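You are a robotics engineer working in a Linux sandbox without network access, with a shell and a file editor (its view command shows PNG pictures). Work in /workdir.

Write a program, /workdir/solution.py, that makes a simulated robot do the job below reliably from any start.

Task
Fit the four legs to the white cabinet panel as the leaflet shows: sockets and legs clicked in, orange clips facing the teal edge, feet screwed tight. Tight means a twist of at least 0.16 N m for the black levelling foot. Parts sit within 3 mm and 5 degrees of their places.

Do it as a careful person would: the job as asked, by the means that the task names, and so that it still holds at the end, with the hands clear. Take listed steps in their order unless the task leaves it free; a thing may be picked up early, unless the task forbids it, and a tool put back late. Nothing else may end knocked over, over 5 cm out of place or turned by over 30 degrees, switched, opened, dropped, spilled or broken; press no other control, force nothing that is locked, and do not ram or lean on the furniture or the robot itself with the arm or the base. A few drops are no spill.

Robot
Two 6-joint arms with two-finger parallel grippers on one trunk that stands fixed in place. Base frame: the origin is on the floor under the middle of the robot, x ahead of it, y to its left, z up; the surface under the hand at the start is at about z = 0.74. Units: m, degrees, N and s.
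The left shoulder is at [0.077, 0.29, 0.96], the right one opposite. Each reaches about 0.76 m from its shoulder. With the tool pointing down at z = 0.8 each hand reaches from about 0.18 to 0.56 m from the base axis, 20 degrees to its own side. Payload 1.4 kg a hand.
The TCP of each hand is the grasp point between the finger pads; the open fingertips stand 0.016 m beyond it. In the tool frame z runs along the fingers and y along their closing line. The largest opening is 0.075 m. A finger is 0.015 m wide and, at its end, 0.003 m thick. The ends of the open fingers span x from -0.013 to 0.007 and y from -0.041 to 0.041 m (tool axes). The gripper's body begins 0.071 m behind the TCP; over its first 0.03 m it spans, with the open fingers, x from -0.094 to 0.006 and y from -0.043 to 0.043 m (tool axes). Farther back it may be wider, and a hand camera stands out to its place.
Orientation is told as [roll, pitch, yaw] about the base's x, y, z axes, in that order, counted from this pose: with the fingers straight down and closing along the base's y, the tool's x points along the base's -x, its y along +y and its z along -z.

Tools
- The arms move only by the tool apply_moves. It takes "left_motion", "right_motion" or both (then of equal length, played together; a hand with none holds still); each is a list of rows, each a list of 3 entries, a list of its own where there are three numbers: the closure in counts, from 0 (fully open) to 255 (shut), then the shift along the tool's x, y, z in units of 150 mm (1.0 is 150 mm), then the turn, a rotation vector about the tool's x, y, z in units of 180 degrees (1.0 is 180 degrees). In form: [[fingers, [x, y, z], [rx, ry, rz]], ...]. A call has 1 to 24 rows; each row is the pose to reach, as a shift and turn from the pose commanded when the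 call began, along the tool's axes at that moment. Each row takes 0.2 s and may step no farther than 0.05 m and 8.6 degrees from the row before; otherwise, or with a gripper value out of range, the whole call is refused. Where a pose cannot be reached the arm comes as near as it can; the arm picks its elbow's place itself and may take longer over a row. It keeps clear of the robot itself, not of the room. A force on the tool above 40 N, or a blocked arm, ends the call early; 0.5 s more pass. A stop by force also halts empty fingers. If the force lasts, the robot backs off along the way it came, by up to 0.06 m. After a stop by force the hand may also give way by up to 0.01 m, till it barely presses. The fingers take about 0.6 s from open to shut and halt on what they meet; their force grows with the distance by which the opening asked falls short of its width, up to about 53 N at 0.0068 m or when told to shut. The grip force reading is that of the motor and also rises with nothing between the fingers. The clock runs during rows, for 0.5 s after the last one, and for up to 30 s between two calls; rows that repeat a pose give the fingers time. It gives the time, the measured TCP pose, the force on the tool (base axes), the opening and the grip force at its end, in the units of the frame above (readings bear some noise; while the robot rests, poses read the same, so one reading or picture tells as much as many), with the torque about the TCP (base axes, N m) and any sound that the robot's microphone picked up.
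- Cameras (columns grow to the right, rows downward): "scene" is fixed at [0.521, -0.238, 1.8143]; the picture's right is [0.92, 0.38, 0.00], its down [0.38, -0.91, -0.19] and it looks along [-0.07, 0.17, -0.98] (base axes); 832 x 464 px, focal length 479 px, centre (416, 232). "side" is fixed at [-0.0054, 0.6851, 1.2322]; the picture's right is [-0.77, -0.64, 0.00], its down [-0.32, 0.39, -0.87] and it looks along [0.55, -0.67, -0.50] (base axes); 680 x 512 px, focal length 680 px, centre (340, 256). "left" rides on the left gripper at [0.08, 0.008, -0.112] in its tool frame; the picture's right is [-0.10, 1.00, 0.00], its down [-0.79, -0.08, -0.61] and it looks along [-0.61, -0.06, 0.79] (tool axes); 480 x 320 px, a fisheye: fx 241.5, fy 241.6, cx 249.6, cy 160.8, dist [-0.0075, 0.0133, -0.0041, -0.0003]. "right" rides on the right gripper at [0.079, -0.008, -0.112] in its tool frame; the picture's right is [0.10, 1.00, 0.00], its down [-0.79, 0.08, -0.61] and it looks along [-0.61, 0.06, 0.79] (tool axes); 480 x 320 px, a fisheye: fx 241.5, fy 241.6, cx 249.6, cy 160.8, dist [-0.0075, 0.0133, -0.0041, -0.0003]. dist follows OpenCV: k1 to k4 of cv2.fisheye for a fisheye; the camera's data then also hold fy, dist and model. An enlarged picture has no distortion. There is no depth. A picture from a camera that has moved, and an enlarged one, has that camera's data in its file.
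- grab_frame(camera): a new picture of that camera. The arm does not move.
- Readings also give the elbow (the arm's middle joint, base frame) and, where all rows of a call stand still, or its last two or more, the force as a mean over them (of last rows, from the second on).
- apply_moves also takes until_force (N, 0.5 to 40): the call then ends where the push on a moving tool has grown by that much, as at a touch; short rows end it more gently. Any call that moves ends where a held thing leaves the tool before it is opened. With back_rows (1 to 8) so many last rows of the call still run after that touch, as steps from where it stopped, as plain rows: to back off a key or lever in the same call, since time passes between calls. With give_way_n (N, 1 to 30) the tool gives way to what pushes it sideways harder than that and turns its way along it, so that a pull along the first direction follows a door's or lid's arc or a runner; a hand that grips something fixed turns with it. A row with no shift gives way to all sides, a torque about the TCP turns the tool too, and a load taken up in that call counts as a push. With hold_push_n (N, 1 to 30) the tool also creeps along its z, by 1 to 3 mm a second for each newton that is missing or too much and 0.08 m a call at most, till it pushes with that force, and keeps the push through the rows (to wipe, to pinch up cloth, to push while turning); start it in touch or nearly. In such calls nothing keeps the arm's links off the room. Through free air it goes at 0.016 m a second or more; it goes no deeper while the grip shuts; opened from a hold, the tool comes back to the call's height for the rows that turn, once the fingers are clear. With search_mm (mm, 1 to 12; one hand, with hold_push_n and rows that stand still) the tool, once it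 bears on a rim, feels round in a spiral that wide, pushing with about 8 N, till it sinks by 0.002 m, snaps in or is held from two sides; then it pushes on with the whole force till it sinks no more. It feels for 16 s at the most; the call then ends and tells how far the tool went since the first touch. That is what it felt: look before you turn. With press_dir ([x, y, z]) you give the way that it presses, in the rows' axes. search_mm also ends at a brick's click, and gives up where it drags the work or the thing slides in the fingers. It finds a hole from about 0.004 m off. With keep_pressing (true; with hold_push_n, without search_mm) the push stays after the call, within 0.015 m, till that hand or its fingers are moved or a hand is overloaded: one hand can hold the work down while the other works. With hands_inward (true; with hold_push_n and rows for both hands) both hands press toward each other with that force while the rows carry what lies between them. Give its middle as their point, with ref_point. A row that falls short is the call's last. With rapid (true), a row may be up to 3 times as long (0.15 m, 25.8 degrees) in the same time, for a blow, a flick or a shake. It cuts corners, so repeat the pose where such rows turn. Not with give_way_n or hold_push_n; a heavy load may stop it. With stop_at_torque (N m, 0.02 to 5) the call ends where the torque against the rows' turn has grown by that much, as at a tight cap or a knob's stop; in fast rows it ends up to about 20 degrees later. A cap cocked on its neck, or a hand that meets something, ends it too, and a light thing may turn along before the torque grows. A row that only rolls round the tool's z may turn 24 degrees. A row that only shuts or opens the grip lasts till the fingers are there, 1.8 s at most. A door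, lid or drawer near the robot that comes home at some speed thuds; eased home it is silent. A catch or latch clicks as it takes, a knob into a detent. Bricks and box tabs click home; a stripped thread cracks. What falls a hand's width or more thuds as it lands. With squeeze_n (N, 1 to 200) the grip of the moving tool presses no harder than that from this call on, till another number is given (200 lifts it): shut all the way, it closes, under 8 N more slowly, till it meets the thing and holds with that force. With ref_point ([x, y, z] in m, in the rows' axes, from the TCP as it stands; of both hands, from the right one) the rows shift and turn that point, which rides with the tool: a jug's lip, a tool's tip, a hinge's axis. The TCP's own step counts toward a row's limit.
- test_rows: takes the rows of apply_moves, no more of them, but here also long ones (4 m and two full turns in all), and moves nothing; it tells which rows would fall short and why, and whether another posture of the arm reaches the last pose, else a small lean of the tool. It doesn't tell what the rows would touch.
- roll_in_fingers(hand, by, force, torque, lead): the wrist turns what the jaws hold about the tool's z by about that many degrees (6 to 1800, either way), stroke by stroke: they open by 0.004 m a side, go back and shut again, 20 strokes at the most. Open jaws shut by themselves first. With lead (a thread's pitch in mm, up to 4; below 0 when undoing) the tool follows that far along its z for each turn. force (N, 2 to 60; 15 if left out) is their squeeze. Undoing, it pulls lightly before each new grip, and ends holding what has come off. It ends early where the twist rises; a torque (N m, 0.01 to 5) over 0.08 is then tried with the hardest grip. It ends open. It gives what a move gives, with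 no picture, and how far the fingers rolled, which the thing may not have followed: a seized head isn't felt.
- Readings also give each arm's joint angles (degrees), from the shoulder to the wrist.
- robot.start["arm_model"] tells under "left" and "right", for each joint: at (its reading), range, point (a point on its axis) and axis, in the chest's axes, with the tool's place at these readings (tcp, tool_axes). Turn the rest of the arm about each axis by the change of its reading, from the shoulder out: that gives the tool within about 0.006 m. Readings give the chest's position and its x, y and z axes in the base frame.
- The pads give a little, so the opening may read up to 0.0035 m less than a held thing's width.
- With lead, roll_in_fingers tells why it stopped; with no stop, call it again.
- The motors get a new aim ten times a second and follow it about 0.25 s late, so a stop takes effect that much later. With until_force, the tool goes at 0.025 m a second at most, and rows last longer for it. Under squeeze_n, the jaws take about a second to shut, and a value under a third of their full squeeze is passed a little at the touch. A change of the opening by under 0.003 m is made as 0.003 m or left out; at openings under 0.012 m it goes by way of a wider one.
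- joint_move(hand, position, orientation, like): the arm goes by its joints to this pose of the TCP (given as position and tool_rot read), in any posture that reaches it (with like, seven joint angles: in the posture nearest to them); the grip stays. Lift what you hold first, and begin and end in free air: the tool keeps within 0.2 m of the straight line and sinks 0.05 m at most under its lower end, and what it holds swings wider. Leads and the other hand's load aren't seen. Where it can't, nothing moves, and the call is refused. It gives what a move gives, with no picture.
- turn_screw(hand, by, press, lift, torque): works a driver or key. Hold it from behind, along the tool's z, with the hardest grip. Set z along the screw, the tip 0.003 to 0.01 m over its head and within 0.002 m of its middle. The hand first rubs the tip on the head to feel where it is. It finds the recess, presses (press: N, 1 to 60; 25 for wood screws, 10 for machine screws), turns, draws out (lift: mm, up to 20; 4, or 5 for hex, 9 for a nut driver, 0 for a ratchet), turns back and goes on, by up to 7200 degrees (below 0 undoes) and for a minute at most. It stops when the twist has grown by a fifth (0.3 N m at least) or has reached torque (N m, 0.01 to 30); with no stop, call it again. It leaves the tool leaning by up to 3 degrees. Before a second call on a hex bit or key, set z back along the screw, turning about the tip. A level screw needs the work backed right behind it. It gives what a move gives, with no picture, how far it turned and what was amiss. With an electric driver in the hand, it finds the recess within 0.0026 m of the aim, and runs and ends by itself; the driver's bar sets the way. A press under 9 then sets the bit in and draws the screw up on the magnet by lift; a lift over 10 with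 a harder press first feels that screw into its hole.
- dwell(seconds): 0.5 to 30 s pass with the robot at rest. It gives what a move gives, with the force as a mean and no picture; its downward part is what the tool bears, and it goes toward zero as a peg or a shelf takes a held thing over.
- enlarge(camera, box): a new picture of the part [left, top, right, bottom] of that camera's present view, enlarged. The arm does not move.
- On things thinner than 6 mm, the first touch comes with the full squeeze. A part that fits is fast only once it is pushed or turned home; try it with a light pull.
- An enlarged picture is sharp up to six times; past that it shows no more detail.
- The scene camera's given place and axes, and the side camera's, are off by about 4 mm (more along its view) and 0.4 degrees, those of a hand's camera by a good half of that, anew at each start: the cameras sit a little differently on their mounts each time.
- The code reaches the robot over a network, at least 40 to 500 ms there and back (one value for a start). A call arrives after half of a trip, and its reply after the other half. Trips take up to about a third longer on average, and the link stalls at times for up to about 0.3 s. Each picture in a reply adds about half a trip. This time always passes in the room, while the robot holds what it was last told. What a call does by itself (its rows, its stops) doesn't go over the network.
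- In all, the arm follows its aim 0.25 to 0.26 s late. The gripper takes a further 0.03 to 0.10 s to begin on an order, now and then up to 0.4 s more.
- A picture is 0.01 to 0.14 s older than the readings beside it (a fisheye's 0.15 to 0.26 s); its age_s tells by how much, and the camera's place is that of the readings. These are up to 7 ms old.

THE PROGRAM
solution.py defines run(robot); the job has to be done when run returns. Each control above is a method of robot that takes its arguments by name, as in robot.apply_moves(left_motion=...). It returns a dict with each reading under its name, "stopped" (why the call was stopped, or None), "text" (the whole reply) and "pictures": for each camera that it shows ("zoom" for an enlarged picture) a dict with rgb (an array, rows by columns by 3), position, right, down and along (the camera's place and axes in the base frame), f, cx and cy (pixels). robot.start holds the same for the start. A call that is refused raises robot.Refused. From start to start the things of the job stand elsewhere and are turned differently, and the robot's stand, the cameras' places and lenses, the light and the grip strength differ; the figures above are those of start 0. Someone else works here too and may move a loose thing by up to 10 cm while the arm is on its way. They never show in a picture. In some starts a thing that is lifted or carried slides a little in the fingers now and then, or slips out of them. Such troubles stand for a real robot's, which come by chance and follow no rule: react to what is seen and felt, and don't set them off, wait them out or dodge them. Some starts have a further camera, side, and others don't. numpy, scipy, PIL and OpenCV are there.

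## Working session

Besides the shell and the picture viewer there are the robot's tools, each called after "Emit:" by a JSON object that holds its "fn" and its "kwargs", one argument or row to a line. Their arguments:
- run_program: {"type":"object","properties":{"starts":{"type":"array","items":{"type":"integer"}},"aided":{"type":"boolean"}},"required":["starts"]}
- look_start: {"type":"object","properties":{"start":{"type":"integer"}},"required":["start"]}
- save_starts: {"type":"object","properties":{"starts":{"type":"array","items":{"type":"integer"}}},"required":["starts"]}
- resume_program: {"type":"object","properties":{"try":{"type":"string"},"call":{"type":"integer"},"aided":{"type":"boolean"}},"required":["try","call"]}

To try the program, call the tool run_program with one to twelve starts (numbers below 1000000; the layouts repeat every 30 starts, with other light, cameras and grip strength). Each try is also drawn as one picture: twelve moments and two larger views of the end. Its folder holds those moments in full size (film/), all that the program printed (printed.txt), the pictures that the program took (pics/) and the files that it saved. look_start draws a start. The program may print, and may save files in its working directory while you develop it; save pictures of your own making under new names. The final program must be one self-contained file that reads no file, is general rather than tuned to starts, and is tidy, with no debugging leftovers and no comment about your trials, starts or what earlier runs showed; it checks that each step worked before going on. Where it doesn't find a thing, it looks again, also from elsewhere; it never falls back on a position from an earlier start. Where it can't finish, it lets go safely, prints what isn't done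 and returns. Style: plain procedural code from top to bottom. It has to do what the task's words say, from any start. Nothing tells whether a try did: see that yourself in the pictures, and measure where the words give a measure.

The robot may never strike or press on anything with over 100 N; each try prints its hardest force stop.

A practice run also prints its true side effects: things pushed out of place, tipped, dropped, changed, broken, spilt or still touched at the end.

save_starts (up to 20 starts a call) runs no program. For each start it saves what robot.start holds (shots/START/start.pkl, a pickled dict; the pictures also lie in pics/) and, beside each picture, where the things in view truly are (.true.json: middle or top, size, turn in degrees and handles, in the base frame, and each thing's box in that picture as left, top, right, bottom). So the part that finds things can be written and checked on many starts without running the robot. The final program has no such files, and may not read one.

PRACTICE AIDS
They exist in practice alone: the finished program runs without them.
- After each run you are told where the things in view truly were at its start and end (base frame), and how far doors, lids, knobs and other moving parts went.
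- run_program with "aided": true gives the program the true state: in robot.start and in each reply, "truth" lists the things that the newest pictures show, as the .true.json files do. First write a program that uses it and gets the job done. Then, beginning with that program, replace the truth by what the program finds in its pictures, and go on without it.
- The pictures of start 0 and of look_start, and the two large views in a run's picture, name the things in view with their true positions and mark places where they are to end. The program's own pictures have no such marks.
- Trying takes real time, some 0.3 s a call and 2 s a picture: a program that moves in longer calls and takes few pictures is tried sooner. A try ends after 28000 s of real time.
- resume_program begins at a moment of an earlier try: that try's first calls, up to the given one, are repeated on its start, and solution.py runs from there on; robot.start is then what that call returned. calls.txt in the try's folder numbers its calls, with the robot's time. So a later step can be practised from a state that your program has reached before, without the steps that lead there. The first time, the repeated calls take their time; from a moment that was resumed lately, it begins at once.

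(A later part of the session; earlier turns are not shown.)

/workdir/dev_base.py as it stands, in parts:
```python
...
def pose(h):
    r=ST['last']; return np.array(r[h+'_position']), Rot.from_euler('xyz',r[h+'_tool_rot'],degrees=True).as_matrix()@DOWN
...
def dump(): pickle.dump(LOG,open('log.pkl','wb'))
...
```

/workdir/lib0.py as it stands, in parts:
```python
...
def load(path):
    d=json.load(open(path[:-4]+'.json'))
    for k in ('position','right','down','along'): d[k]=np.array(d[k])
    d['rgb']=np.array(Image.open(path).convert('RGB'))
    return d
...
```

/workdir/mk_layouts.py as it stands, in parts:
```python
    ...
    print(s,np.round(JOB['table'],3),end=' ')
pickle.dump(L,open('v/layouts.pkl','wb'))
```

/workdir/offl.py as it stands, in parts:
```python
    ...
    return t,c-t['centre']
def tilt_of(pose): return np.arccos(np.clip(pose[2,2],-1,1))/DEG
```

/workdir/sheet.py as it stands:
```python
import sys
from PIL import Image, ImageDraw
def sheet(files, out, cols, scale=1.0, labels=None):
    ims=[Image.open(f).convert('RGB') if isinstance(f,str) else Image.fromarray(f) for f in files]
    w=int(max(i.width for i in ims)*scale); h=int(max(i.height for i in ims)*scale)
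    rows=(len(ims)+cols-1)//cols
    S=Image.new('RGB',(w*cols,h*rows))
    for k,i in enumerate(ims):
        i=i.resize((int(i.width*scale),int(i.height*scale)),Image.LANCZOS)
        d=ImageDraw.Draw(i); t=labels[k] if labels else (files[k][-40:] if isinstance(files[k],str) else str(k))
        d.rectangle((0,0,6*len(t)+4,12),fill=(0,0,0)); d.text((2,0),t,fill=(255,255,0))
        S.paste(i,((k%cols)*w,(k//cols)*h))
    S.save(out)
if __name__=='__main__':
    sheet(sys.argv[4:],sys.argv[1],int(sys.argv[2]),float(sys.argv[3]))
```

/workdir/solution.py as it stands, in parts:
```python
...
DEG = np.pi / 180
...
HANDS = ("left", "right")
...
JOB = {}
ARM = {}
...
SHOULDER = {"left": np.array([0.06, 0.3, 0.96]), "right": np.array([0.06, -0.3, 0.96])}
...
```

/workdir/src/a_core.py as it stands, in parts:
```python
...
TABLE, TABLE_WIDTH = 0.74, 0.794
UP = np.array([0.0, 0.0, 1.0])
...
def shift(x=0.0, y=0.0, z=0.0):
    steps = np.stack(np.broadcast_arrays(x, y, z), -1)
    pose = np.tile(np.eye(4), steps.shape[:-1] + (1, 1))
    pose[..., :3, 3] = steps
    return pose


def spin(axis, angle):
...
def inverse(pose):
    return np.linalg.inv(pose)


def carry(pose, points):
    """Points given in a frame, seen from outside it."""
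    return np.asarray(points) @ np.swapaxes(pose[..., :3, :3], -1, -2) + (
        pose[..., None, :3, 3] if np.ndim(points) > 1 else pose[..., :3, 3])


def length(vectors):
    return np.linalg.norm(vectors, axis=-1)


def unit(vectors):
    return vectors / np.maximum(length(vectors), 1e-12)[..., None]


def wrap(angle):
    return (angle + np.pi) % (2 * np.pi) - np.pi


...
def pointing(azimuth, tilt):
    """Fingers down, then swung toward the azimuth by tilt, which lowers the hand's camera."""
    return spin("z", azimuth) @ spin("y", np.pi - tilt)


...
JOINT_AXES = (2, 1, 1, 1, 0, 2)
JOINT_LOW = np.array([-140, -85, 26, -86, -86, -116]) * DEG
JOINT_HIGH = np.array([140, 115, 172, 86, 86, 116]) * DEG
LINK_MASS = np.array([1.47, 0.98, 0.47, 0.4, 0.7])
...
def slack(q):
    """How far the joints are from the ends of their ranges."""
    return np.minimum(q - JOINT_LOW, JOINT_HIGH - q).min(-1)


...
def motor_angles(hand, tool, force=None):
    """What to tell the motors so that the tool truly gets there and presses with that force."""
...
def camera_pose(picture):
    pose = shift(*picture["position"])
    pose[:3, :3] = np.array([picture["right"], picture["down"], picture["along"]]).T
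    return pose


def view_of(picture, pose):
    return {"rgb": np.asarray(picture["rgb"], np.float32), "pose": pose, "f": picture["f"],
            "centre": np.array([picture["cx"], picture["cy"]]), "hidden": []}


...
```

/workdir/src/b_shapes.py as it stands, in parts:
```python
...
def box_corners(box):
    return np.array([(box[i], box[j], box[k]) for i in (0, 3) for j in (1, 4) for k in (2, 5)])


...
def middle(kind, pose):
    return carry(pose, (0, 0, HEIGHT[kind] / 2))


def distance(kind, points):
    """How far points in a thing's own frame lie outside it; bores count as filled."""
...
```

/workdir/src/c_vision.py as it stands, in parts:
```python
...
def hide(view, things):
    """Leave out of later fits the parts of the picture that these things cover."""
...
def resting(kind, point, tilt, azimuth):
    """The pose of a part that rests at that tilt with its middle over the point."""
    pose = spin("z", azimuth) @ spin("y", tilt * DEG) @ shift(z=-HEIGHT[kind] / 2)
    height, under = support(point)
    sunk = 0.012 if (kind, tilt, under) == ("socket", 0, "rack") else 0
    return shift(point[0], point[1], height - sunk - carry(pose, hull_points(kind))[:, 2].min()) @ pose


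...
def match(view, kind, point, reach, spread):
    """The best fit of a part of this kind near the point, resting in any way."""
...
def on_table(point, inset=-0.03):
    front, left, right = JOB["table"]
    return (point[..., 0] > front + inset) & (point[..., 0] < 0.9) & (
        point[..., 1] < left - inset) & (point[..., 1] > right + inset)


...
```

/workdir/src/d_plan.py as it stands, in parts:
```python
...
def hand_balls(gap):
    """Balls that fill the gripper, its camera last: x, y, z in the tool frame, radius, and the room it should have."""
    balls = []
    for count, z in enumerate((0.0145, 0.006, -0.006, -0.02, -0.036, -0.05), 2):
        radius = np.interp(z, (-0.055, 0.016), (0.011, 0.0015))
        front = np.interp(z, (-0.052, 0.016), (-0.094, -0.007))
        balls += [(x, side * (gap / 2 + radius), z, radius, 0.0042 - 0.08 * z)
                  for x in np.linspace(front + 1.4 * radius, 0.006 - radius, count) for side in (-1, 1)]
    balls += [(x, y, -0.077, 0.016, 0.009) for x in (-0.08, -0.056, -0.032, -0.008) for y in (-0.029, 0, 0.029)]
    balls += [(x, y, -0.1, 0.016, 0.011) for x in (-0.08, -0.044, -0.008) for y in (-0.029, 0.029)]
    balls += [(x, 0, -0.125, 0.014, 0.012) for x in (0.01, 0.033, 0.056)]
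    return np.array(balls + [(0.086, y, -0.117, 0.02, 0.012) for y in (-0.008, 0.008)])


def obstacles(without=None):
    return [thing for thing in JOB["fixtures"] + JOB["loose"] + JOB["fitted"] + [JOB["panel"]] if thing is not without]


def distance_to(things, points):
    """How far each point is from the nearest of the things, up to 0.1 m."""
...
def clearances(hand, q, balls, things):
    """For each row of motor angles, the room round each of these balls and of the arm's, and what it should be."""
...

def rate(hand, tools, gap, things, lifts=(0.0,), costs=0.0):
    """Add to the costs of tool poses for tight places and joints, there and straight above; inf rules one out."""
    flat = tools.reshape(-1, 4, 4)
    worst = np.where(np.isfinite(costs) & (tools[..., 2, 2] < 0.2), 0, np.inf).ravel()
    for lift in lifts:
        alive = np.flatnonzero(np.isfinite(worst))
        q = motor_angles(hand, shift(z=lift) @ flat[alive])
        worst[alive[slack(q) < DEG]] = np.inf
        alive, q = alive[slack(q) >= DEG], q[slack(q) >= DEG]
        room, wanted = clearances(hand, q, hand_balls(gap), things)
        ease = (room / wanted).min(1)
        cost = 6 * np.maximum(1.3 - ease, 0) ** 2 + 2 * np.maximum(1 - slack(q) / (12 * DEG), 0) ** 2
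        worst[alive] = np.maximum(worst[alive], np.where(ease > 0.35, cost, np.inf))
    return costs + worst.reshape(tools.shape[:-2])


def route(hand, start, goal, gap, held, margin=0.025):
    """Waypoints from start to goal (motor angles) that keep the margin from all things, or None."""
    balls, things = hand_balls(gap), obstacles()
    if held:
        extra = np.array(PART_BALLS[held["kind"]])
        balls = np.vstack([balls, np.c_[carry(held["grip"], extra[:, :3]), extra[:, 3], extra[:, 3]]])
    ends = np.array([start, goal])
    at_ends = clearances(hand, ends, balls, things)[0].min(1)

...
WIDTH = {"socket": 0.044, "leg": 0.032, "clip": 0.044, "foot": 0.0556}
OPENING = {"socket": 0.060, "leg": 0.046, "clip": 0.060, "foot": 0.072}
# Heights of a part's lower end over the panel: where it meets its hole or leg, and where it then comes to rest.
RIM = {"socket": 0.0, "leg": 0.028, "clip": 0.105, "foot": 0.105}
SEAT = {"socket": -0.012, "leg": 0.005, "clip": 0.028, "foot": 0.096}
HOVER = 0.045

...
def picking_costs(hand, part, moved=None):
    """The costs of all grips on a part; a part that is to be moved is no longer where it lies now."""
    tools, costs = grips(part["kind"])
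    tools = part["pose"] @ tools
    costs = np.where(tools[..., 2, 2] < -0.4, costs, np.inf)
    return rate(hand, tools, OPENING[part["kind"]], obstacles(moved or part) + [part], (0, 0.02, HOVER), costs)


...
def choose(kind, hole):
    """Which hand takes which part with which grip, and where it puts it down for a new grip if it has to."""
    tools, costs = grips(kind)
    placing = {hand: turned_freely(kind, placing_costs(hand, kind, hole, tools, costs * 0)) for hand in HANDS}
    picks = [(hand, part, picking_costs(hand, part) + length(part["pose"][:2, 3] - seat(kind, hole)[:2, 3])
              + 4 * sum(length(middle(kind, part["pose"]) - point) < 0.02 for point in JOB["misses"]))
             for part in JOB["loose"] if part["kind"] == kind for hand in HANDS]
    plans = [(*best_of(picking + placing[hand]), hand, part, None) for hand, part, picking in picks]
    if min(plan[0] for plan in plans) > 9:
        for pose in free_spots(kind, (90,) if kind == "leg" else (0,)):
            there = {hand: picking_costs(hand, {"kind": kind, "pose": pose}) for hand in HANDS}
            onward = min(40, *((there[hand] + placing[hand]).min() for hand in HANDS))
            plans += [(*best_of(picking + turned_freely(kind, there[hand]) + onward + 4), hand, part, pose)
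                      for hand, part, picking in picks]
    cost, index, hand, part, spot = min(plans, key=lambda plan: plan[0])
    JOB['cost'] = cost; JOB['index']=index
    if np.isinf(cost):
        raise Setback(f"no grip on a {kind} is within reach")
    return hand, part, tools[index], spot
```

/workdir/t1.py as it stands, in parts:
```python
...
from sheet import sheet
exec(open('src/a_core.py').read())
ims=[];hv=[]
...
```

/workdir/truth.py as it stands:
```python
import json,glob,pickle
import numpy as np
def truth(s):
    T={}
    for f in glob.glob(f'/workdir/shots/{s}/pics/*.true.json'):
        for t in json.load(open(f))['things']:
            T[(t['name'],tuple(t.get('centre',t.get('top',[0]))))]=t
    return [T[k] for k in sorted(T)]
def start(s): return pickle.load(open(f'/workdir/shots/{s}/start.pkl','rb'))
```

```bash
cd /workdir; sed -i 's/placing_costs(hand, kind, hole, tools, costs \* 0)/placing_costs(hand, kind, hole, tools, np.where(np.isinf(costs), costs, 0))/' src/d_plan.py
cat > mk_layouts2.py <<'E'
from offl import *
from truth import truth,start
L=pickle.load(open('v/layouts.pkl','rb'))
for s in range(30):
    p=start(s)['pictures']['scene']; v=view_of(p,camera_pose(p)); JOB.update(L[s]); hide(v,[])
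    for part in L[s]['loose']:
        t=part['t']
        if t['tilt']>5:
            c=np.array(t['centre']); m=match(v,part['kind'],c,0.016,(0.005,0.005,0.0015,0.06,0.06,0.2))
            az=np.arctan2(m['pose'][1,2],m['pose'][0,2])/DEG
            cands=t['yaw']+np.array([90,-90,0,180]); d=np.abs(wrap((cands-az)*DEG))/DEG; k=d.argmin()
            if m['share']>0.55 and d[k]<15:
                part['pose']=shift(*c)@spin('z',cands[k]*DEG)@spin('y',t['tilt']*DEG)@shift(z=-HEIGHT[part['kind']]/2); part['sure']=True
pickle.dump(L,open('v/layouts.pkl','wb'))
print(sum(p.get('sure',False) for s in L for p in L[s]['loose']),sum(p['t']['tilt']>5 for s in L for p in L[s]['loose']))
E
python mk_layouts2.py
cat > t8.py <<'E'
from offl import *
L=pickle.load(open('v/layouts.pkl','rb'))
for h in HANDS: ARM[h]={'errors':np.zeros(24)}
for s in range(30):
    JOB.update(L[s],fitted=[],misses=[],setbacks=0,chance=np.random.default_rng(0))
    order=('socket','leg','clip','foot'); allp=L[s]['loose']
    for part in allp:
        JOB['loose']=[p for p in allp if order.index(p['kind'])>=order.index(part['kind'])]
        best=min(picking_costs(h,part).min() for h in HANDS)
        if best>3.5:
            c=middle(part['kind'],part['pose']); h='left' if c[1]>0 else 'right'; rad=c[:2]-SHOULDER[h][:2]
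            ax=unit(part['pose'][:2,2]); psi=np.arccos(abs(ax@unit(rad)))/DEG
            JOB['loose']=[]; alone=min(picking_costs(h,part).min() for h in HANDS)
            print(s,part['kind'],c[:2].round(3),'tilt',part['t']['tilt'],'r',length(rad).round(3),'psi',psi.round(),'az',round(np.arctan2(ax[1],ax[0])/DEG),part.get('sure',''),'cost',round(best,1),'alone',round(alone,1),'edge',round(c[1]-JOB['table'][2],3))
E
python t8.py
```

```text
101 135
0 clip [0.755 0.217] tilt 0 r 0.7 psi 90.0 az 0  cost inf alone inf edge 0.647
1 clip [ 0.746 -0.185] tilt 0 r 0.696 psi 90.0 az 0  cost inf alone inf edge 0.143
2 leg [0.238 0.315] tilt 90 r 0.179 psi 21.0 az -16 True cost inf alone 0.0 edge 0.738
2 leg [ 0.491 -0.4  ] tilt 90 r 0.442 psi 63.0 az -130 True cost inf alone inf edge 0.023
5 foot [ 0.777 -0.383] tilt 0 r 0.722 psi 90.0 az 0  cost inf alone inf edge 0.095
7 leg [0.178 0.095] tilt 90 r 0.237 psi 16.0 az -76  cost inf alone inf edge 0.523
7 leg [ 0.195 -0.357] tilt 90 r 0.147 psi 81.0 az -104 True cost inf alone inf edge 0.071
8 leg [ 0.674 -0.432] tilt 90 r 0.628 psi 81.0 az 87 True cost inf alone inf edge 0.044
8 leg [ 0.71  -0.297] tilt 90 r 0.65 psi 89.0 az -91 True cost inf alone inf edge 0.179
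8 leg [0.727 0.001] tilt 90 r 0.731 psi 59.0 az 97 True cost inf alone inf edge 0.477
8 clip [ 0.764 -0.406] tilt 0 r 0.712 psi 90.0 az 0  cost inf alone inf edge 0.07
9 leg [ 0.506 -0.298] tilt 90 r 0.446 psi 53.0 az -127 True cost inf alone inf edge 0.031
10 leg [ 0.694 -0.266] tilt 90 r 0.635 psi 55.0 az -122 True cost 3.8 alone 3.8 edge 0.161
12 leg [ 0.283 -0.4  ] tilt 90 r 0.244 psi 46.0 az 22  cost inf alone 0.0 edge 0.027
12 leg [ 0.516 -0.398] tilt 90 r 0.466 psi 3.0 az -15 True cost 3.8 alone 3.2 edge 0.029
14 clip [ 0.685 -0.26 ] tilt 0 r 0.627 psi 90.0 az 0  cost 4.0 alone 4.0 edge 0.117
14 clip [0.767 0.36 ] tilt 0 r 0.709 psi 90.0 az 0  cost inf alone inf edge 0.737
17 clip [ 0.634 -0.355] tilt 0 r 0.577 psi 90.0 az 0  cost inf alone inf edge 0.022
18 leg [0.655 0.287] tilt 90 r 0.595 psi 58.0 az 57 True cost 3.8 alone 3.8 edge 0.617
18 clip [0.745 0.302] tilt 0 r 0.685 psi 90.0 az 0  cost inf alone inf edge 0.632
19 leg [0.184 0.263] tilt 90 r 0.129 psi 70.0 az -127 True cost inf alone inf edge 0.692
21 leg [ 0.203 -0.38 ] tilt 90 r 0.164 psi 18.0 az 133 True cost inf alone inf edge 0.048
23 socket [ 0.752 -0.178] tilt 0 r 0.703 psi 90.0 az 0  cost inf alone inf edge 0.15
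24 clip [ 0.597 -0.273] tilt 0 r 0.538 psi 90.0 az 0  cost 5.6 alone 5.6 edge 0.039
25 leg [ 0.294 -0.361] tilt 90 r 0.242 psi 77.0 az -118  cost inf alone 3.9 edge 0.016
26 leg [0.723 0.377] tilt 90 r 0.667 psi 90.0 az 97 True cost inf alone inf edge 0.703
```

```bash
cd /workdir; python - <<'E'
from truth import *
m=start(0)['arm_model']['left']
for j in m['joints'] if 'joints' in m else m: print(j)
print({k:v for k,v in m.items() if k!='joints'})
E
grep -l "out of reach" runs/*/printed.txt; cat kin_test.py | head -30; ls runs/004_start0 runs/003_start0; head -c 2500 runs/004_start0/printed.txt
```

```text
at
range
point
axis
slides
tcp
tool_axes
{'at': [30.72, 15.36, 0.0, 82.14, 83.75, 89.64, 30.38], 'range': [[-148.0, 173.0], [-88.0, 118.0], [0.0, 0.0], [2.0, 175.0], [-88.0, 88.0], [2.0, 178.0], [-118.0, 118.0]], 'point': [[0.06, 0.3, -0.0409], [0.0772, 0.2898, 0.0], [0.0772, 0.2898, 0.0], [0.1373, 0.254, 0.2546], [0.3528, 0.126, 0.2821], [0.3854, 0.1066, 0.2073], [0.3507, 0.127, 0.1728]], 'axis': [[0.0, 0.0, -1.0], [0.5108, 0.8597, 0.0], [0.0, 0.0, 0.0], [0.5108, 0.8597, 0.0], [0.5108, 0.8597, 0.0], [0.8595, -0.5107, -0.0217], [0.0219, -0.0056, 0.9997]], 'slides': [False, False, False, False, False, False, False], 'tcp': [0.3038, 0.128, 0.0428], 'tool_axes': [[-0.9997, 0.0059, 0.0219], [0.006, 1.0, 0.0055], [-0.0219, 0.0056, -0.9997]]}
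runs/003_start0/printed.txt
from truth import *
from scipy.spatial.transform import Rotation as Rot
from scipy.optimize import least_squares
R0=np.diag([-1.,1,-1])
def fk(q,s,P):
    q=np.radians(q); a=s*q[0]; u=np.array([np.cos(a),np.sin(a),0]); Z=np.array([0,0,1.])
    d=lambda t: np.sin(t)*u+np.cos(t)*Z
    phi=q[1]+q[3]+q[4]
    R=(Rot.from_euler('ZY',[a,phi-np.pi])).as_matrix()@R0@Rot.from_euler('XZ',[s*(q[5]-np.pi/2),s*q[6]]).as_matrix()
    W=np.array([0.06,-s*0.3,0])+P[0]*u+P[1]*d(q[1])+P[2]*d(q[1]+q[3]-np.radians(P[3]))+P[4]*d(phi)
    return W+R@np.array([P[5],P[6],P[7]]),R,W
for s in range(3):
  st=start(s)
  for h,sg in (('left',-1),('right',1)):
    m=st['arm_model'][h]; pt=np.array(m['point']); ax=np.array(m['axis'])
    R=np.array(m['tool_axes']).T
    # intersection of J5 and J6
    A=np.c_[ax[5],-ax[6]]; t=np.linalg.lstsq(A,pt[6]-pt[5],rcond=None)[0]; W=pt[5]+t[0]*ax[5]
    P=[0.02,0.264,0.2523,13.76,0.0736,0.044,0,0.1669]
    p,RR,WW=fk(m['at'],sg,P)
    print(h,np.linalg.norm(pt[3]-pt[1]).round(4),np.linalg.norm(pt[4]-pt[3]).round(4),np.linalg.norm(W-pt[4]).round(4),(R.T@(m['tcp']-W)).round(4),(p-m['tcp']).round(4),np.degrees(Rot.from_matrix(RR.T@R).as_rotvec()).round(2))
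    pic=st['pictures'][h]; Rt=Rot.from_euler('xyz',st[h+'_tool_rot'],degrees=True).as_matrix()@R0
    print('   cam',(Rt.T@(pic['position']-st[h+'_position'])).round(4),(Rt.T@np.array([pic['right'],pic['down'],pic['along']]).T).T.round(3).tolist(),pic['f'],pic['cx'])
runs/003_start0:
calls.txt
film
film.png
pics
printed.txt
solution.py

runs/004_start0:
calls.txt
film
film.png
log.pkl
pics
pnp.pkl
printed.txt
solution.py
3  t 5.1 p [0.4439, 0.0601, 0.8379] lag [0.2 0.  3.5] [ 0.3 -0.1 -0.5] F [-0.1, 0.3, 1.3] T [0.01, 0.03, -0.02] gap 0.075 0.0  
5  t 6.8 p [0.429, 0.0381, 0.8619] lag [-2.3  2.6  1. ] [ 0.5 -0.4  0.4] F [-0.5, 0.5, -0.8] T [0.02, -0.01, 0.03] gap 0.075 0.0  
7  t 8.5 p [0.478, -0.0238, 0.8487] lag [ 0.5 -1.4 -4.3] [-0.3  0.3 -0.4] F [1.7, 1.1, -0.5] T [-0.03, 0.01, -0.03] gap 0.075 0.0  
9  t 10.8 p [0.4368, -0.1033, 0.8611] lag [ 1.3 -0.1  0.8] [-0.1 -0.1  0.4] F [-6.8, -2.6, -0.7] T [-0.04, -0.08, 0.08] gap 0.075 0.0  
11  t 14.1 p [0.4766, -0.0732, 0.8689] lag [-0.5  0.7  0.4] [-0.2  0.1 -0.4] F [-1.9, 0.1, -0.8] T [-0.02, -0.01, -0.01] gap 0.075 0.0  
13  t 15.8 p [0.4746, -0.0192, 0.8516] lag [1.1 2.6 3.9] [ 0.7 -0.2 -0.1] F [2.8, 2.0, -0.2] T [0.01, 0.06, 0.04] gap 0.075 0.2  
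15  t 18.4 p [0.4437, -0.1056, 0.8798] lag [-0.5  1.2 -2.5] [-0.1  0.6  0.4] F [2.5, 0.9, 0.0] T [0.01, 0.09, 0.06] gap 0.075 0.1  
17  t 21.3 p [0.4999, -0.1199, 0.8752] lag [-0.5  2.2  2.3] [ 0.5 -0.3  0.3] F [0.8, 0.6, 0.6] T [0.0, 0.01, 0.01] gap 0.075 0.0  
19  t 24.6 p [0.4643, 0.0415, 0.8815] lag [2.5 1.  2.2] [ 0.3 -0.4 -0.3] F [-3.8, -3.5, -1.3] T [0.03, -0.1, -0.07] gap 0.075 0.0  
21  t 26.5 p [0.4436, -0.0247, 0.8985] lag [0.3 3.1 3.2] [ 0.7 -0.3  0.3] F [-3.1, -1.7, -0.8] T [0.04, 0.01, 0.01] gap 0.075 0.1  
23  t 29.2 p [0.4673, 0.0274, 0.8349] lag [-0.4 -0.  -4.3] [-0.3  0.6  0.3] F [1.8, 1.4, 0.1] T [-0.05, 0.06, 0.05] gap 0.075 0.0  
25  t 31.1 p [0.3865, 0.0393, 0.9037] lag [ 3.1 -1.7 -2.4] [-0.2  0.2 -0.6] F [-4.9, -5.0, -2.2] T [0.05, -0.12, -0.13] gap 0.075 0.0  
27  t 33.5 p [0.4116, -0.129, 0.8815] lag [ 1.2 -0.4 -3.1] [-0.2  0.1 -0.3] F [3.1, 2.8, -0.7] T [-0.04, 0.0, -0.07] gap 0.075 0.0  
29  t 35.2 p [0.4122, -0.0881, 0.8847] lag [ 0.7 -1.1  0.8] [ 0.  -0.3 -0.1] F [-7.1, -2.7, -0.7] T [0.04, -0.12, -0.02] gap 0.075 0.1  
31  t 37.4 p [0.3937, -0.0332, 0.9111] lag [0.6 0.4 1.6] [ 0.3 -0.2  0.2] F [-2.2, -2.2, -1.4] T [0.04, 0.0, 0.05] gap 0.075 0.0  
33  t 39.7 p [0.3757, 0.0037, 0.9083] lag [ 0.3 -1.  -3.6] [-0.7  0.4 -0.3] F [1.2, 1.1, 0.2] T [-0.02, -0.02, -0.02] gap 0.075 0.1  
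35  t 41.8 p [0.4671, -0.0775, 0.8982] lag [2.7 3.4 1.3] [ 0.7 -0.5  0.4] F [-3.3, -1.2, -0.4] T [0.05, -0.02, 0.06] gap 0.075 0.1  
37  t 44.1 p [0.3785, 0.0349, 0.8396] lag [-2.3 -0.2  3.1] [-0.1  0.2  0.2] F [-0.5, -1.2, 0.5] T [-0.07, 0.08, 0.06] gap 0.075 0.0  
39  t 46.4 p [0.4715, -0.0929, 0.8588] lag [ 2.7  1.4 -0.8] [ 0.1 -0.9  0.5] F [7.4, 3.3, 1.2] T [-0.01, 0.0,
```

```bash
cd /workdir; python - <<'E'
s=open('src/d_plan.py').read()
s=s.replace('''    balls += [(x, 0, -0.125, 0.014, 0.012) for x in (0.01, 0.033, 0.056)]
    return np.array(balls + [(0.086, y, -0.117, 0.02, 0.012) for y in (-0.008, 0.008)])
''','''    balls += [(x, 0, -0.125, 0.013, 0.01) for x in (0.01, 0.033, 0.056)]
    camera = carry(shift(0.086, 0, -0.117) @ spin("y", -38 * DEG), box_corners((-0.008, -0.016, -0.008, 0.008, 0.016, 0.008)))
    return np.array(balls + [(*corner, 0.006, 0.009) for corner in camera])
''').replace("the gripper, its camera last:","the gripper and its camera:")
a=s.index('def rate'); b=s.index('def route')
s=s[:a]+'''def rate(hand, tools, gap, things, ways=((0, 0),), costs=0.0):
    """Add to the costs of tool poses for tight places and joints; inf rules a pose out.

    Each pose is tried raised and drawn back along the fingers by each pair of lengths in ways.
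    """
    flat = tools.reshape(-1, 4, 4)
    worst = np.where(np.isfinite(costs) & (tools[..., 2, 2] < 0.2), 0, np.inf).ravel()
    for up, back in ways:
        alive = np.flatnonzero(np.isfinite(worst))
        q = motor_angles(hand, shift(z=up) @ flat[alive] @ shift(z=-back))
        worst[alive[slack(q) < 0]] = np.inf
        alive, q = alive[slack(q) >= 0], q[slack(q) >= 0]
        room, wanted = clearances(hand, q, hand_balls(gap), things)
        ease = (room / wanted).min(1)
        cost = 6 * np.maximum(1.3 - ease, 0) ** 2 + 2 * np.maximum(1 - slack(q) / (12 * DEG), 0) ** 2
        worst[alive] = np.maximum(worst[alive], np.where((room > 0.4 * wanted - 0.0008).all(1), cost, np.inf))
    return costs + worst.reshape(tools.shape[:-2])


'''+s[b:]
a=s.index('HOVER = 0.045')
s=s[:a].replace('"leg": 0.046','"leg": 0.041')+'''HOVER, LIFT = 0.045, 0.018


def grips(kind, awkward=False):
    """Tool poses in a part's frame, by the turn about its axis and the style of grip, and what each costs.

    A style is a tilt from the axis, a height on it, and how far the tool stays short of it.
    """
    styles = []
    for tilt in np.arange(-90, 91, 3.75 if awkward and kind != "leg" else 7.5) * DEG:
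        tip = 0.008 * np.cos(tilt) + 0.007 * abs(np.sin(tilt))
        height, short = {"socket": (0.02 + tip, 0.008), "clip": (0.004 + tip, 0.008), "foot": (0.029, 0.004),
                         "leg": (0.078, 0.007)}[kind]
        styles.append((tilt, height, short, 0 if kind == "leg" else 0.6 * tilt**2))
        if awkward and kind != "leg" and abs(tilt) > 30 * DEG:
            styles.append((tilt, height, 0.013, 2 + 0.6 * tilt**2))
    if awkward and kind == "leg":
        styles += [(side * tilt * DEG, height, short, 300 * (short - 0.007) + 1) for side in (-1, 1)
                   for tilt in range(45, 150, 15) for height in (0.015, 0.05, 0.085) for short in (0.007, 0.011, 0.0145)]
    tilt, height, short, costs = np.array(styles).T
    azimuth = np.arange(0, 360, 7.5 if awkward else 10)[:, None] * DEG
    tools = shift(z=height) @ spin("z", azimuth) @ pointing(0, tilt) @ shift(z=-short)
    balls = hand_balls(WIDTH[kind] + 0.005)
    tried = tools if kind == "clip" else tools[:1]
    fits = (distance(kind, carry(tried, balls[:, :3])) - balls[:, 3]).min(-1) > 0.0015
    return tools, np.where(fits, costs, np.inf) + 0 * azimuth


def seat(kind, hole):
    return JOB["panel"]["pose"] @ shift(*HOLES[hole]) @ shift(z=SEAT[kind])


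def strain(hand, tools, force):
    """The cost of pressing down with that force, by how far the soft joints have to be wound up."""
    wound = motor_angles(hand, tools, -force * UP)
    cost = (np.abs(wound - motor_angles(hand, tools)).max(-1) / (13 * DEG)) ** 4
    return np.where(slack(wound) > -2 * DEG, np.minimum(cost, 4), 4)


def placing_costs(hand, kind, hole, tools, costs=0.0):
    """The costs of putting a part in at this hole, for tool poses given in its frame."""
    tools, top = seat(kind, hole) @ tools, RIM[kind] - SEAT[kind] + 0.03
    ways = [(up, 0) for up in np.linspace(0, top, int(top / 0.03) + 2)]
    costs = rate(hand, tools, OPENING[kind], obstacles(), ways, costs)
    return costs + (strain(hand, tools, 24) if kind == "socket" else 1 - tools[..., 2, 2] ** 2)


def picking_costs(hand, part, tools, costs=0.0, without=None):
    """The costs of taking a part up or putting it down, for tool poses given in its frame."""
    tools, gap = part["pose"] @ tools, OPENING[part["kind"]]
    things = [thing for thing in obstacles(part) if thing is not without]
    costs = np.where(tools[..., 2, 2] < -0.4, costs, np.inf)
    costs = rate(hand, tools, gap, things + [part], ((0, 0), (0, 0.02), (0, HOVER)), costs)
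    return np.maximum(costs, rate(hand, tools, gap, things, ((LIFT, 0), (LIFT, 0.03)), usable(costs)))


def usable(costs):
    return np.where(np.isinf(costs), np.inf, 0.0)


def turned_freely(kind, costs):
    """A round part may be put down with any turn about its axis."""
    return costs if kind == "clip" else costs.min(0)


def tilt_of(pose):
    return np.arccos(np.clip(pose[2, 2], -1, 1)) / DEG


def free_spots(part, away_from=None):
    """The part in poses in which it could be put down for a new grip, at the roomiest spots near the arms."""
    kind = part["kind"]
    points = np.stack(np.meshgrid(np.arange(0.26, 0.62, 0.02), np.arange(-0.5, 0.5, 0.02), TABLE + 0.02), -1)
    points = points.reshape(-1, 3)[on_table(points.reshape(-1, 3), 0.07)]
    on_panel = np.abs(carry(inverse(JOB["panel"]["pose"]), points)[:, :2] / (0.06, 0.09)).max(1) < 1
    things = [thing for thing in obstacles(part) if thing["kind"] not in ("table", "panel")]
    room = np.where(on_panel, distance_to(things, points + 0.02 * UP), distance_to(things + [JOB["panel"]], points))
    merits = np.where(room > (0.058 if kind == "leg" else 0.046), np.minimum(room, 0.07), -np.inf)
    merits -= 0.05 * length(points[:, :2] - (0.38, 0)) + JOB["chance"].uniform(0, 0.005, len(points))
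    if away_from is not None:
        merits[length(points - away_from) < 0.17] = -np.inf
    spots = []
    while np.isfinite(merits.max()) and len(spots) < 6:
        spots.append(points[merits.argmax()])
        merits[length(points - spots[-1]) < 0.08] = -np.inf
    tilts = (90,) if kind == "leg" else [tilt for tilt in RESTS[kind] if tilt == 0 or 60 < tilt < tilt_of(part["pose"]) + 20]
    return [{"kind": kind, "pose": resting(kind, spot, tilt, azimuth * DEG)} for spot in spots for tilt in tilts
            for azimuth in (range(0, 360, 45) if tilt or kind == "clip" else [0])]


def best_of(costs):
    """The least of the costs, with a little chance in it so that a second try goes another way, and its index."""
    costs = costs + JOB["chance"].uniform(0, 0.02 + 0.3 * JOB["setbacks"], costs.shape)
    return costs.min(), np.unravel_index(costs.argmin(), costs.shape)


def pick_options(parts, awkward):
    """Each hand on each of the parts, with the costs of its grips; places where a grip has failed cost more."""
    options = []
    for part in parts:
        misses = sum(length(middle(part["kind"], part["pose"]) - point) < 0.02 for point in JOB["misses"])
        options += [(hand, part, picking_costs(hand, part, *grips(part["kind"], awkward)) + 3 * misses) for hand in HANDS]
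    return [option for option in options if np.isfinite(option[2]).any()]


def staging_plans(options, onward, away_from=None):
    """Ways to put one of the parts down elsewhere; onward tells what it costs to go on from there."""
    if not options:
        return []
    kind = options[0][1]["kind"]
    tools, plans = grips(kind, True)[0], []
    for hand in HANDS:
        mine = [option for option in options if option[0] == hand]
        for spot in free_spots(mine[0][1], away_from) if mine else []:
            picking = turned_freely(kind, np.min([option[2] for option in mine], 0))
            level_jaws = np.abs((spot["pose"] @ tools)[..., 2, 1]) < 0.1
            worthwhile = level_jaws & (picking <= picking.min() + 4)
            putting = turned_freely(kind, picking_costs(hand, spot, tools, np.where(worthwhile, 0, np.inf)))
            if np.isfinite(putting).any():
                rest = 4 + onward(spot)
                for _, part, picking in mine:
                    cost, index = best_of(picking + putting + rest)
                    plans.append((cost, hand, part, tools[index], spot))
    return plans


def choose(kind, hole):
    """Which hand takes which part with which grip, and where it puts it down if it is not to go in at once."""
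    parts, plans, placing = [part for part in JOB["loose"] if part["kind"] == kind], [], {}
    for awkward in (False, True):
        tools, costs = grips(kind, awkward)
        if not (awkward and kind == "leg"):
            placing[awkward] = {hand: turned_freely(kind, placing_costs(hand, kind, hole, tools, usable(costs)))
                                for hand in HANDS}
        options = pick_options(parts, awkward)
        for hand, part, picking in options if awkward in placing else []:
            cost, index = best_of(picking + placing[awkward][hand] + length(part["pose"][:2, 3] - seat(kind, hole)[:2, 3]))
            plans.append((cost, hand, part, tools[index], None))
        if plans and min(plan[0] for plan in plans) < 7:
            return min(plans, key=lambda plan: plan[0])

    def onward(spot):
        tools, costs = grips(kind)
        return min(30 + tilt_of(spot["pose"]) / 10, *(picking_costs(hand, spot, tools, costs + placing[False][hand]).min()
                                                      for hand in HANDS))

    plans += staging_plans(options, onward)
    return min(plans, key=lambda plan: plan[0], default=(np.inf,))
'''
open('src/d_plan.py','w').write(s)
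s=open('src/a_core.py').read()
s=s.replace("[-140, -85, 26, -86, -86, -116]) * DEG","[-140, -84, 24, -85, -85, -115]) * DEG").replace("[140, 115, 172, 86, 86, 116]","[140, 114, 171, 85, 85, 115]")
open('src/a_core.py','w').write(s)
s=open('offl.py').read().replace("def tilt_of(pose): return np.arccos(np.clip(pose[2,2],-1,1))/DEG\n",""); open('offl.py','w').write(s)
s=open('t8.py').read().replace("picking_costs(h,part).min()","picking_costs(h,part,*grips(part['kind'],True)).min()").replace("        best=min(","        if min(picking_costs(h,part,*grips(part['kind'])).min() for h in HANDS)<3.5: continue\n        best=min(").replace("if best>3.5","if 1"); open('t8.py','w').write(s)
E
time python t8.py
```

```text
1 leg [0.604 0.438] tilt 90 r 0.561 psi 21.0 az -7 True cost 1.0 alone 1.0 edge 0.766
1 clip [ 0.746 -0.185] tilt 0 r 0.696 psi 90.0 az 0  cost inf alone inf edge 0.143
2 leg [0.238 0.315] tilt 90 r 0.179 psi 21.0 az -16 True cost 1.3 alone 0.0 edge 0.738
2 leg [ 0.491 -0.4  ] tilt 90 r 0.442 psi 63.0 az -130 True cost 2.2 alone 2.2 edge 0.023
4 leg [ 0.473 -0.297] tilt 90 r 0.413 psi 44.0 az -44  cost 1.0 alone 1.0 edge 0.079
5 foot [ 0.777 -0.383] tilt 0 r 0.722 psi 90.0 az 0  cost 6.6 alone 6.6 edge 0.095
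5 leg [ 0.37 -0.41] tilt 90 r 0.329 psi 63.0 az -137 True cost 1.1 alone 1.1 edge 0.068
5 leg [ 0.528 -0.412] tilt 90 r 0.481 psi 19.0 az -32 True cost 1.0 alone 1.0 edge 0.066
6 leg [0.671 0.278] tilt 90 r 0.611 psi 23.0 az -25 True cost 1.0 alone 1.0 edge 0.656
7 leg [0.178 0.095] tilt 90 r 0.237 psi 16.0 az -76  cost 4.1 alone 4.1 edge 0.523
7 leg [ 0.195 -0.357] tilt 90 r 0.147 psi 81.0 az -104 True cost 2.2 alone 2.2 edge 0.071
8 leg [ 0.674 -0.432] tilt 90 r 0.628 psi 81.0 az 87 True cost 3.2 alone 3.2 edge 0.044
8 leg [ 0.71  -0.297] tilt 90 r 0.65 psi 89.0 az -91 True cost 3.7 alone 3.7 edge 0.179
8 leg [0.727 0.001] tilt 90 r 0.731 psi 59.0 az 97 True cost inf alone inf edge 0.477
8 clip [ 0.764 -0.406] tilt 0 r 0.712 psi 90.0 az 0  cost inf alone inf edge 0.07
9 leg [ 0.506 -0.298] tilt 90 r 0.446 psi 53.0 az -127 True cost 2.3 alone 2.3 edge 0.031
10 leg [ 0.694 -0.266] tilt 90 r 0.635 psi 55.0 az -122 True cost 2.6 alone 2.6 edge 0.161
11 leg [ 0.246 -0.313] tilt 90 r 0.186 psi 39.0 az -145 True cost 1.1 alone 1.1 edge 0.115
12 leg [ 0.516 -0.398] tilt 90 r 0.466 psi 3.0 az -15 True cost 1.9 alone 1.2 edge 0.029
14 leg [ 0.591 -0.298] tilt 90 r 0.531 psi 36.0 az -36 True cost 1.0 alone 1.0 edge 0.079
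14 clip [0.767 0.36 ] tilt 0 r 0.709 psi 90.0 az 0  cost inf alone inf edge 0.737
15 leg [0.262 0.089] tilt 90 r 0.292 psi 76.0 az -150 True cost 1.1 alone 1.1 edge 0.519
15 leg [ 0.503 -0.328] tilt 90 r 0.444 psi 83.0 az -87 True cost 1.0 alone 1.0 edge 0.102
17 leg [0.259 0.342] tilt 90 r 0.203 psi 6.0 az -174 True cost 2.2 alone 1.0 edge 0.719
17 leg [ 0.456 -0.35 ] tilt 90 r 0.399 psi 57.0 az 50 True cost 1.3 alone 1.3 edge 0.027
17 clip [ 0.634 -0.355] tilt 0 r 0.577 psi 90.0 az 0  cost inf alone inf edge 0.022
18 leg [ 0.309 -0.265] tilt 90 r 0.251 psi 54.0 az -46 True cost 1.0 alone 1.0 edge 0.065
18 leg [0.655 0.287] tilt 90 r 0.595 psi 58.0 az 57 True cost 1.2 alone 1.2 edge 0.617
19 leg [0.184 0.263] tilt 90 r 0.129 psi 70.0 az -127 True cost 1.1 alone 1.1 edge 0.692
21 leg [ 0.203 -0.38 ] tilt 90 r 0.164 psi 18.0 az 133 True cost 6.9 alone 6.9 edge 0.048
22 leg [ 0.528 -0.371] tilt 90 r 0.473 psi 21.0 az -30 True cost 1.0 alone 1.0 edge 0.056
24 leg [ 0.402 -0.243] tilt 90 r 0.347 psi 38.0 az -29 True cost 1.0 alone 1.0 edge 0.07
24 clip [ 0.597 -0.273] tilt 0 r 0.538 psi 90.0 az 0  cost 3.6 alone 1.4 edge 0.039
25 leg [ 0.294 -0.361] tilt 90 r 0.242 psi 77.0 az -118  cost 9.6 alone 1.1 edge 0.016
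26 leg [ 0.652 -0.193] tilt 90 r 0.602 psi 3.0 az 7 True cost 1.0 alone 1.0 edge 0.133
26 leg [0.723 0.377] tilt 90 r 0.667 psi 90.0 az 97 True cost 10.0 alone 10.0 edge 0.703
27 leg [ 0.414 -0.373] tilt 90 r 0.361 psi 17.0 az -29 True cost 1.0 alone 1.0 edge 0.053
28 leg [ 0.353 -0.255] tilt 90 r 0.296 psi 45.0 az -126 True cost 2.2 alone 1.1 edge 0.072
29 leg [ 0.277 -0.252] tilt 90 r 0.222 psi 23.0 az 169 True cost 1.0 alone 1.0 edge 0.125
29 leg [ 0.703 -0.277] tilt 90 r 0.643 psi 15.0 az 17 True cost 1.0 alone 1.0 edge 0.1
real	0m28.720s
user	0m32.361s
sys	0m0.428s
```

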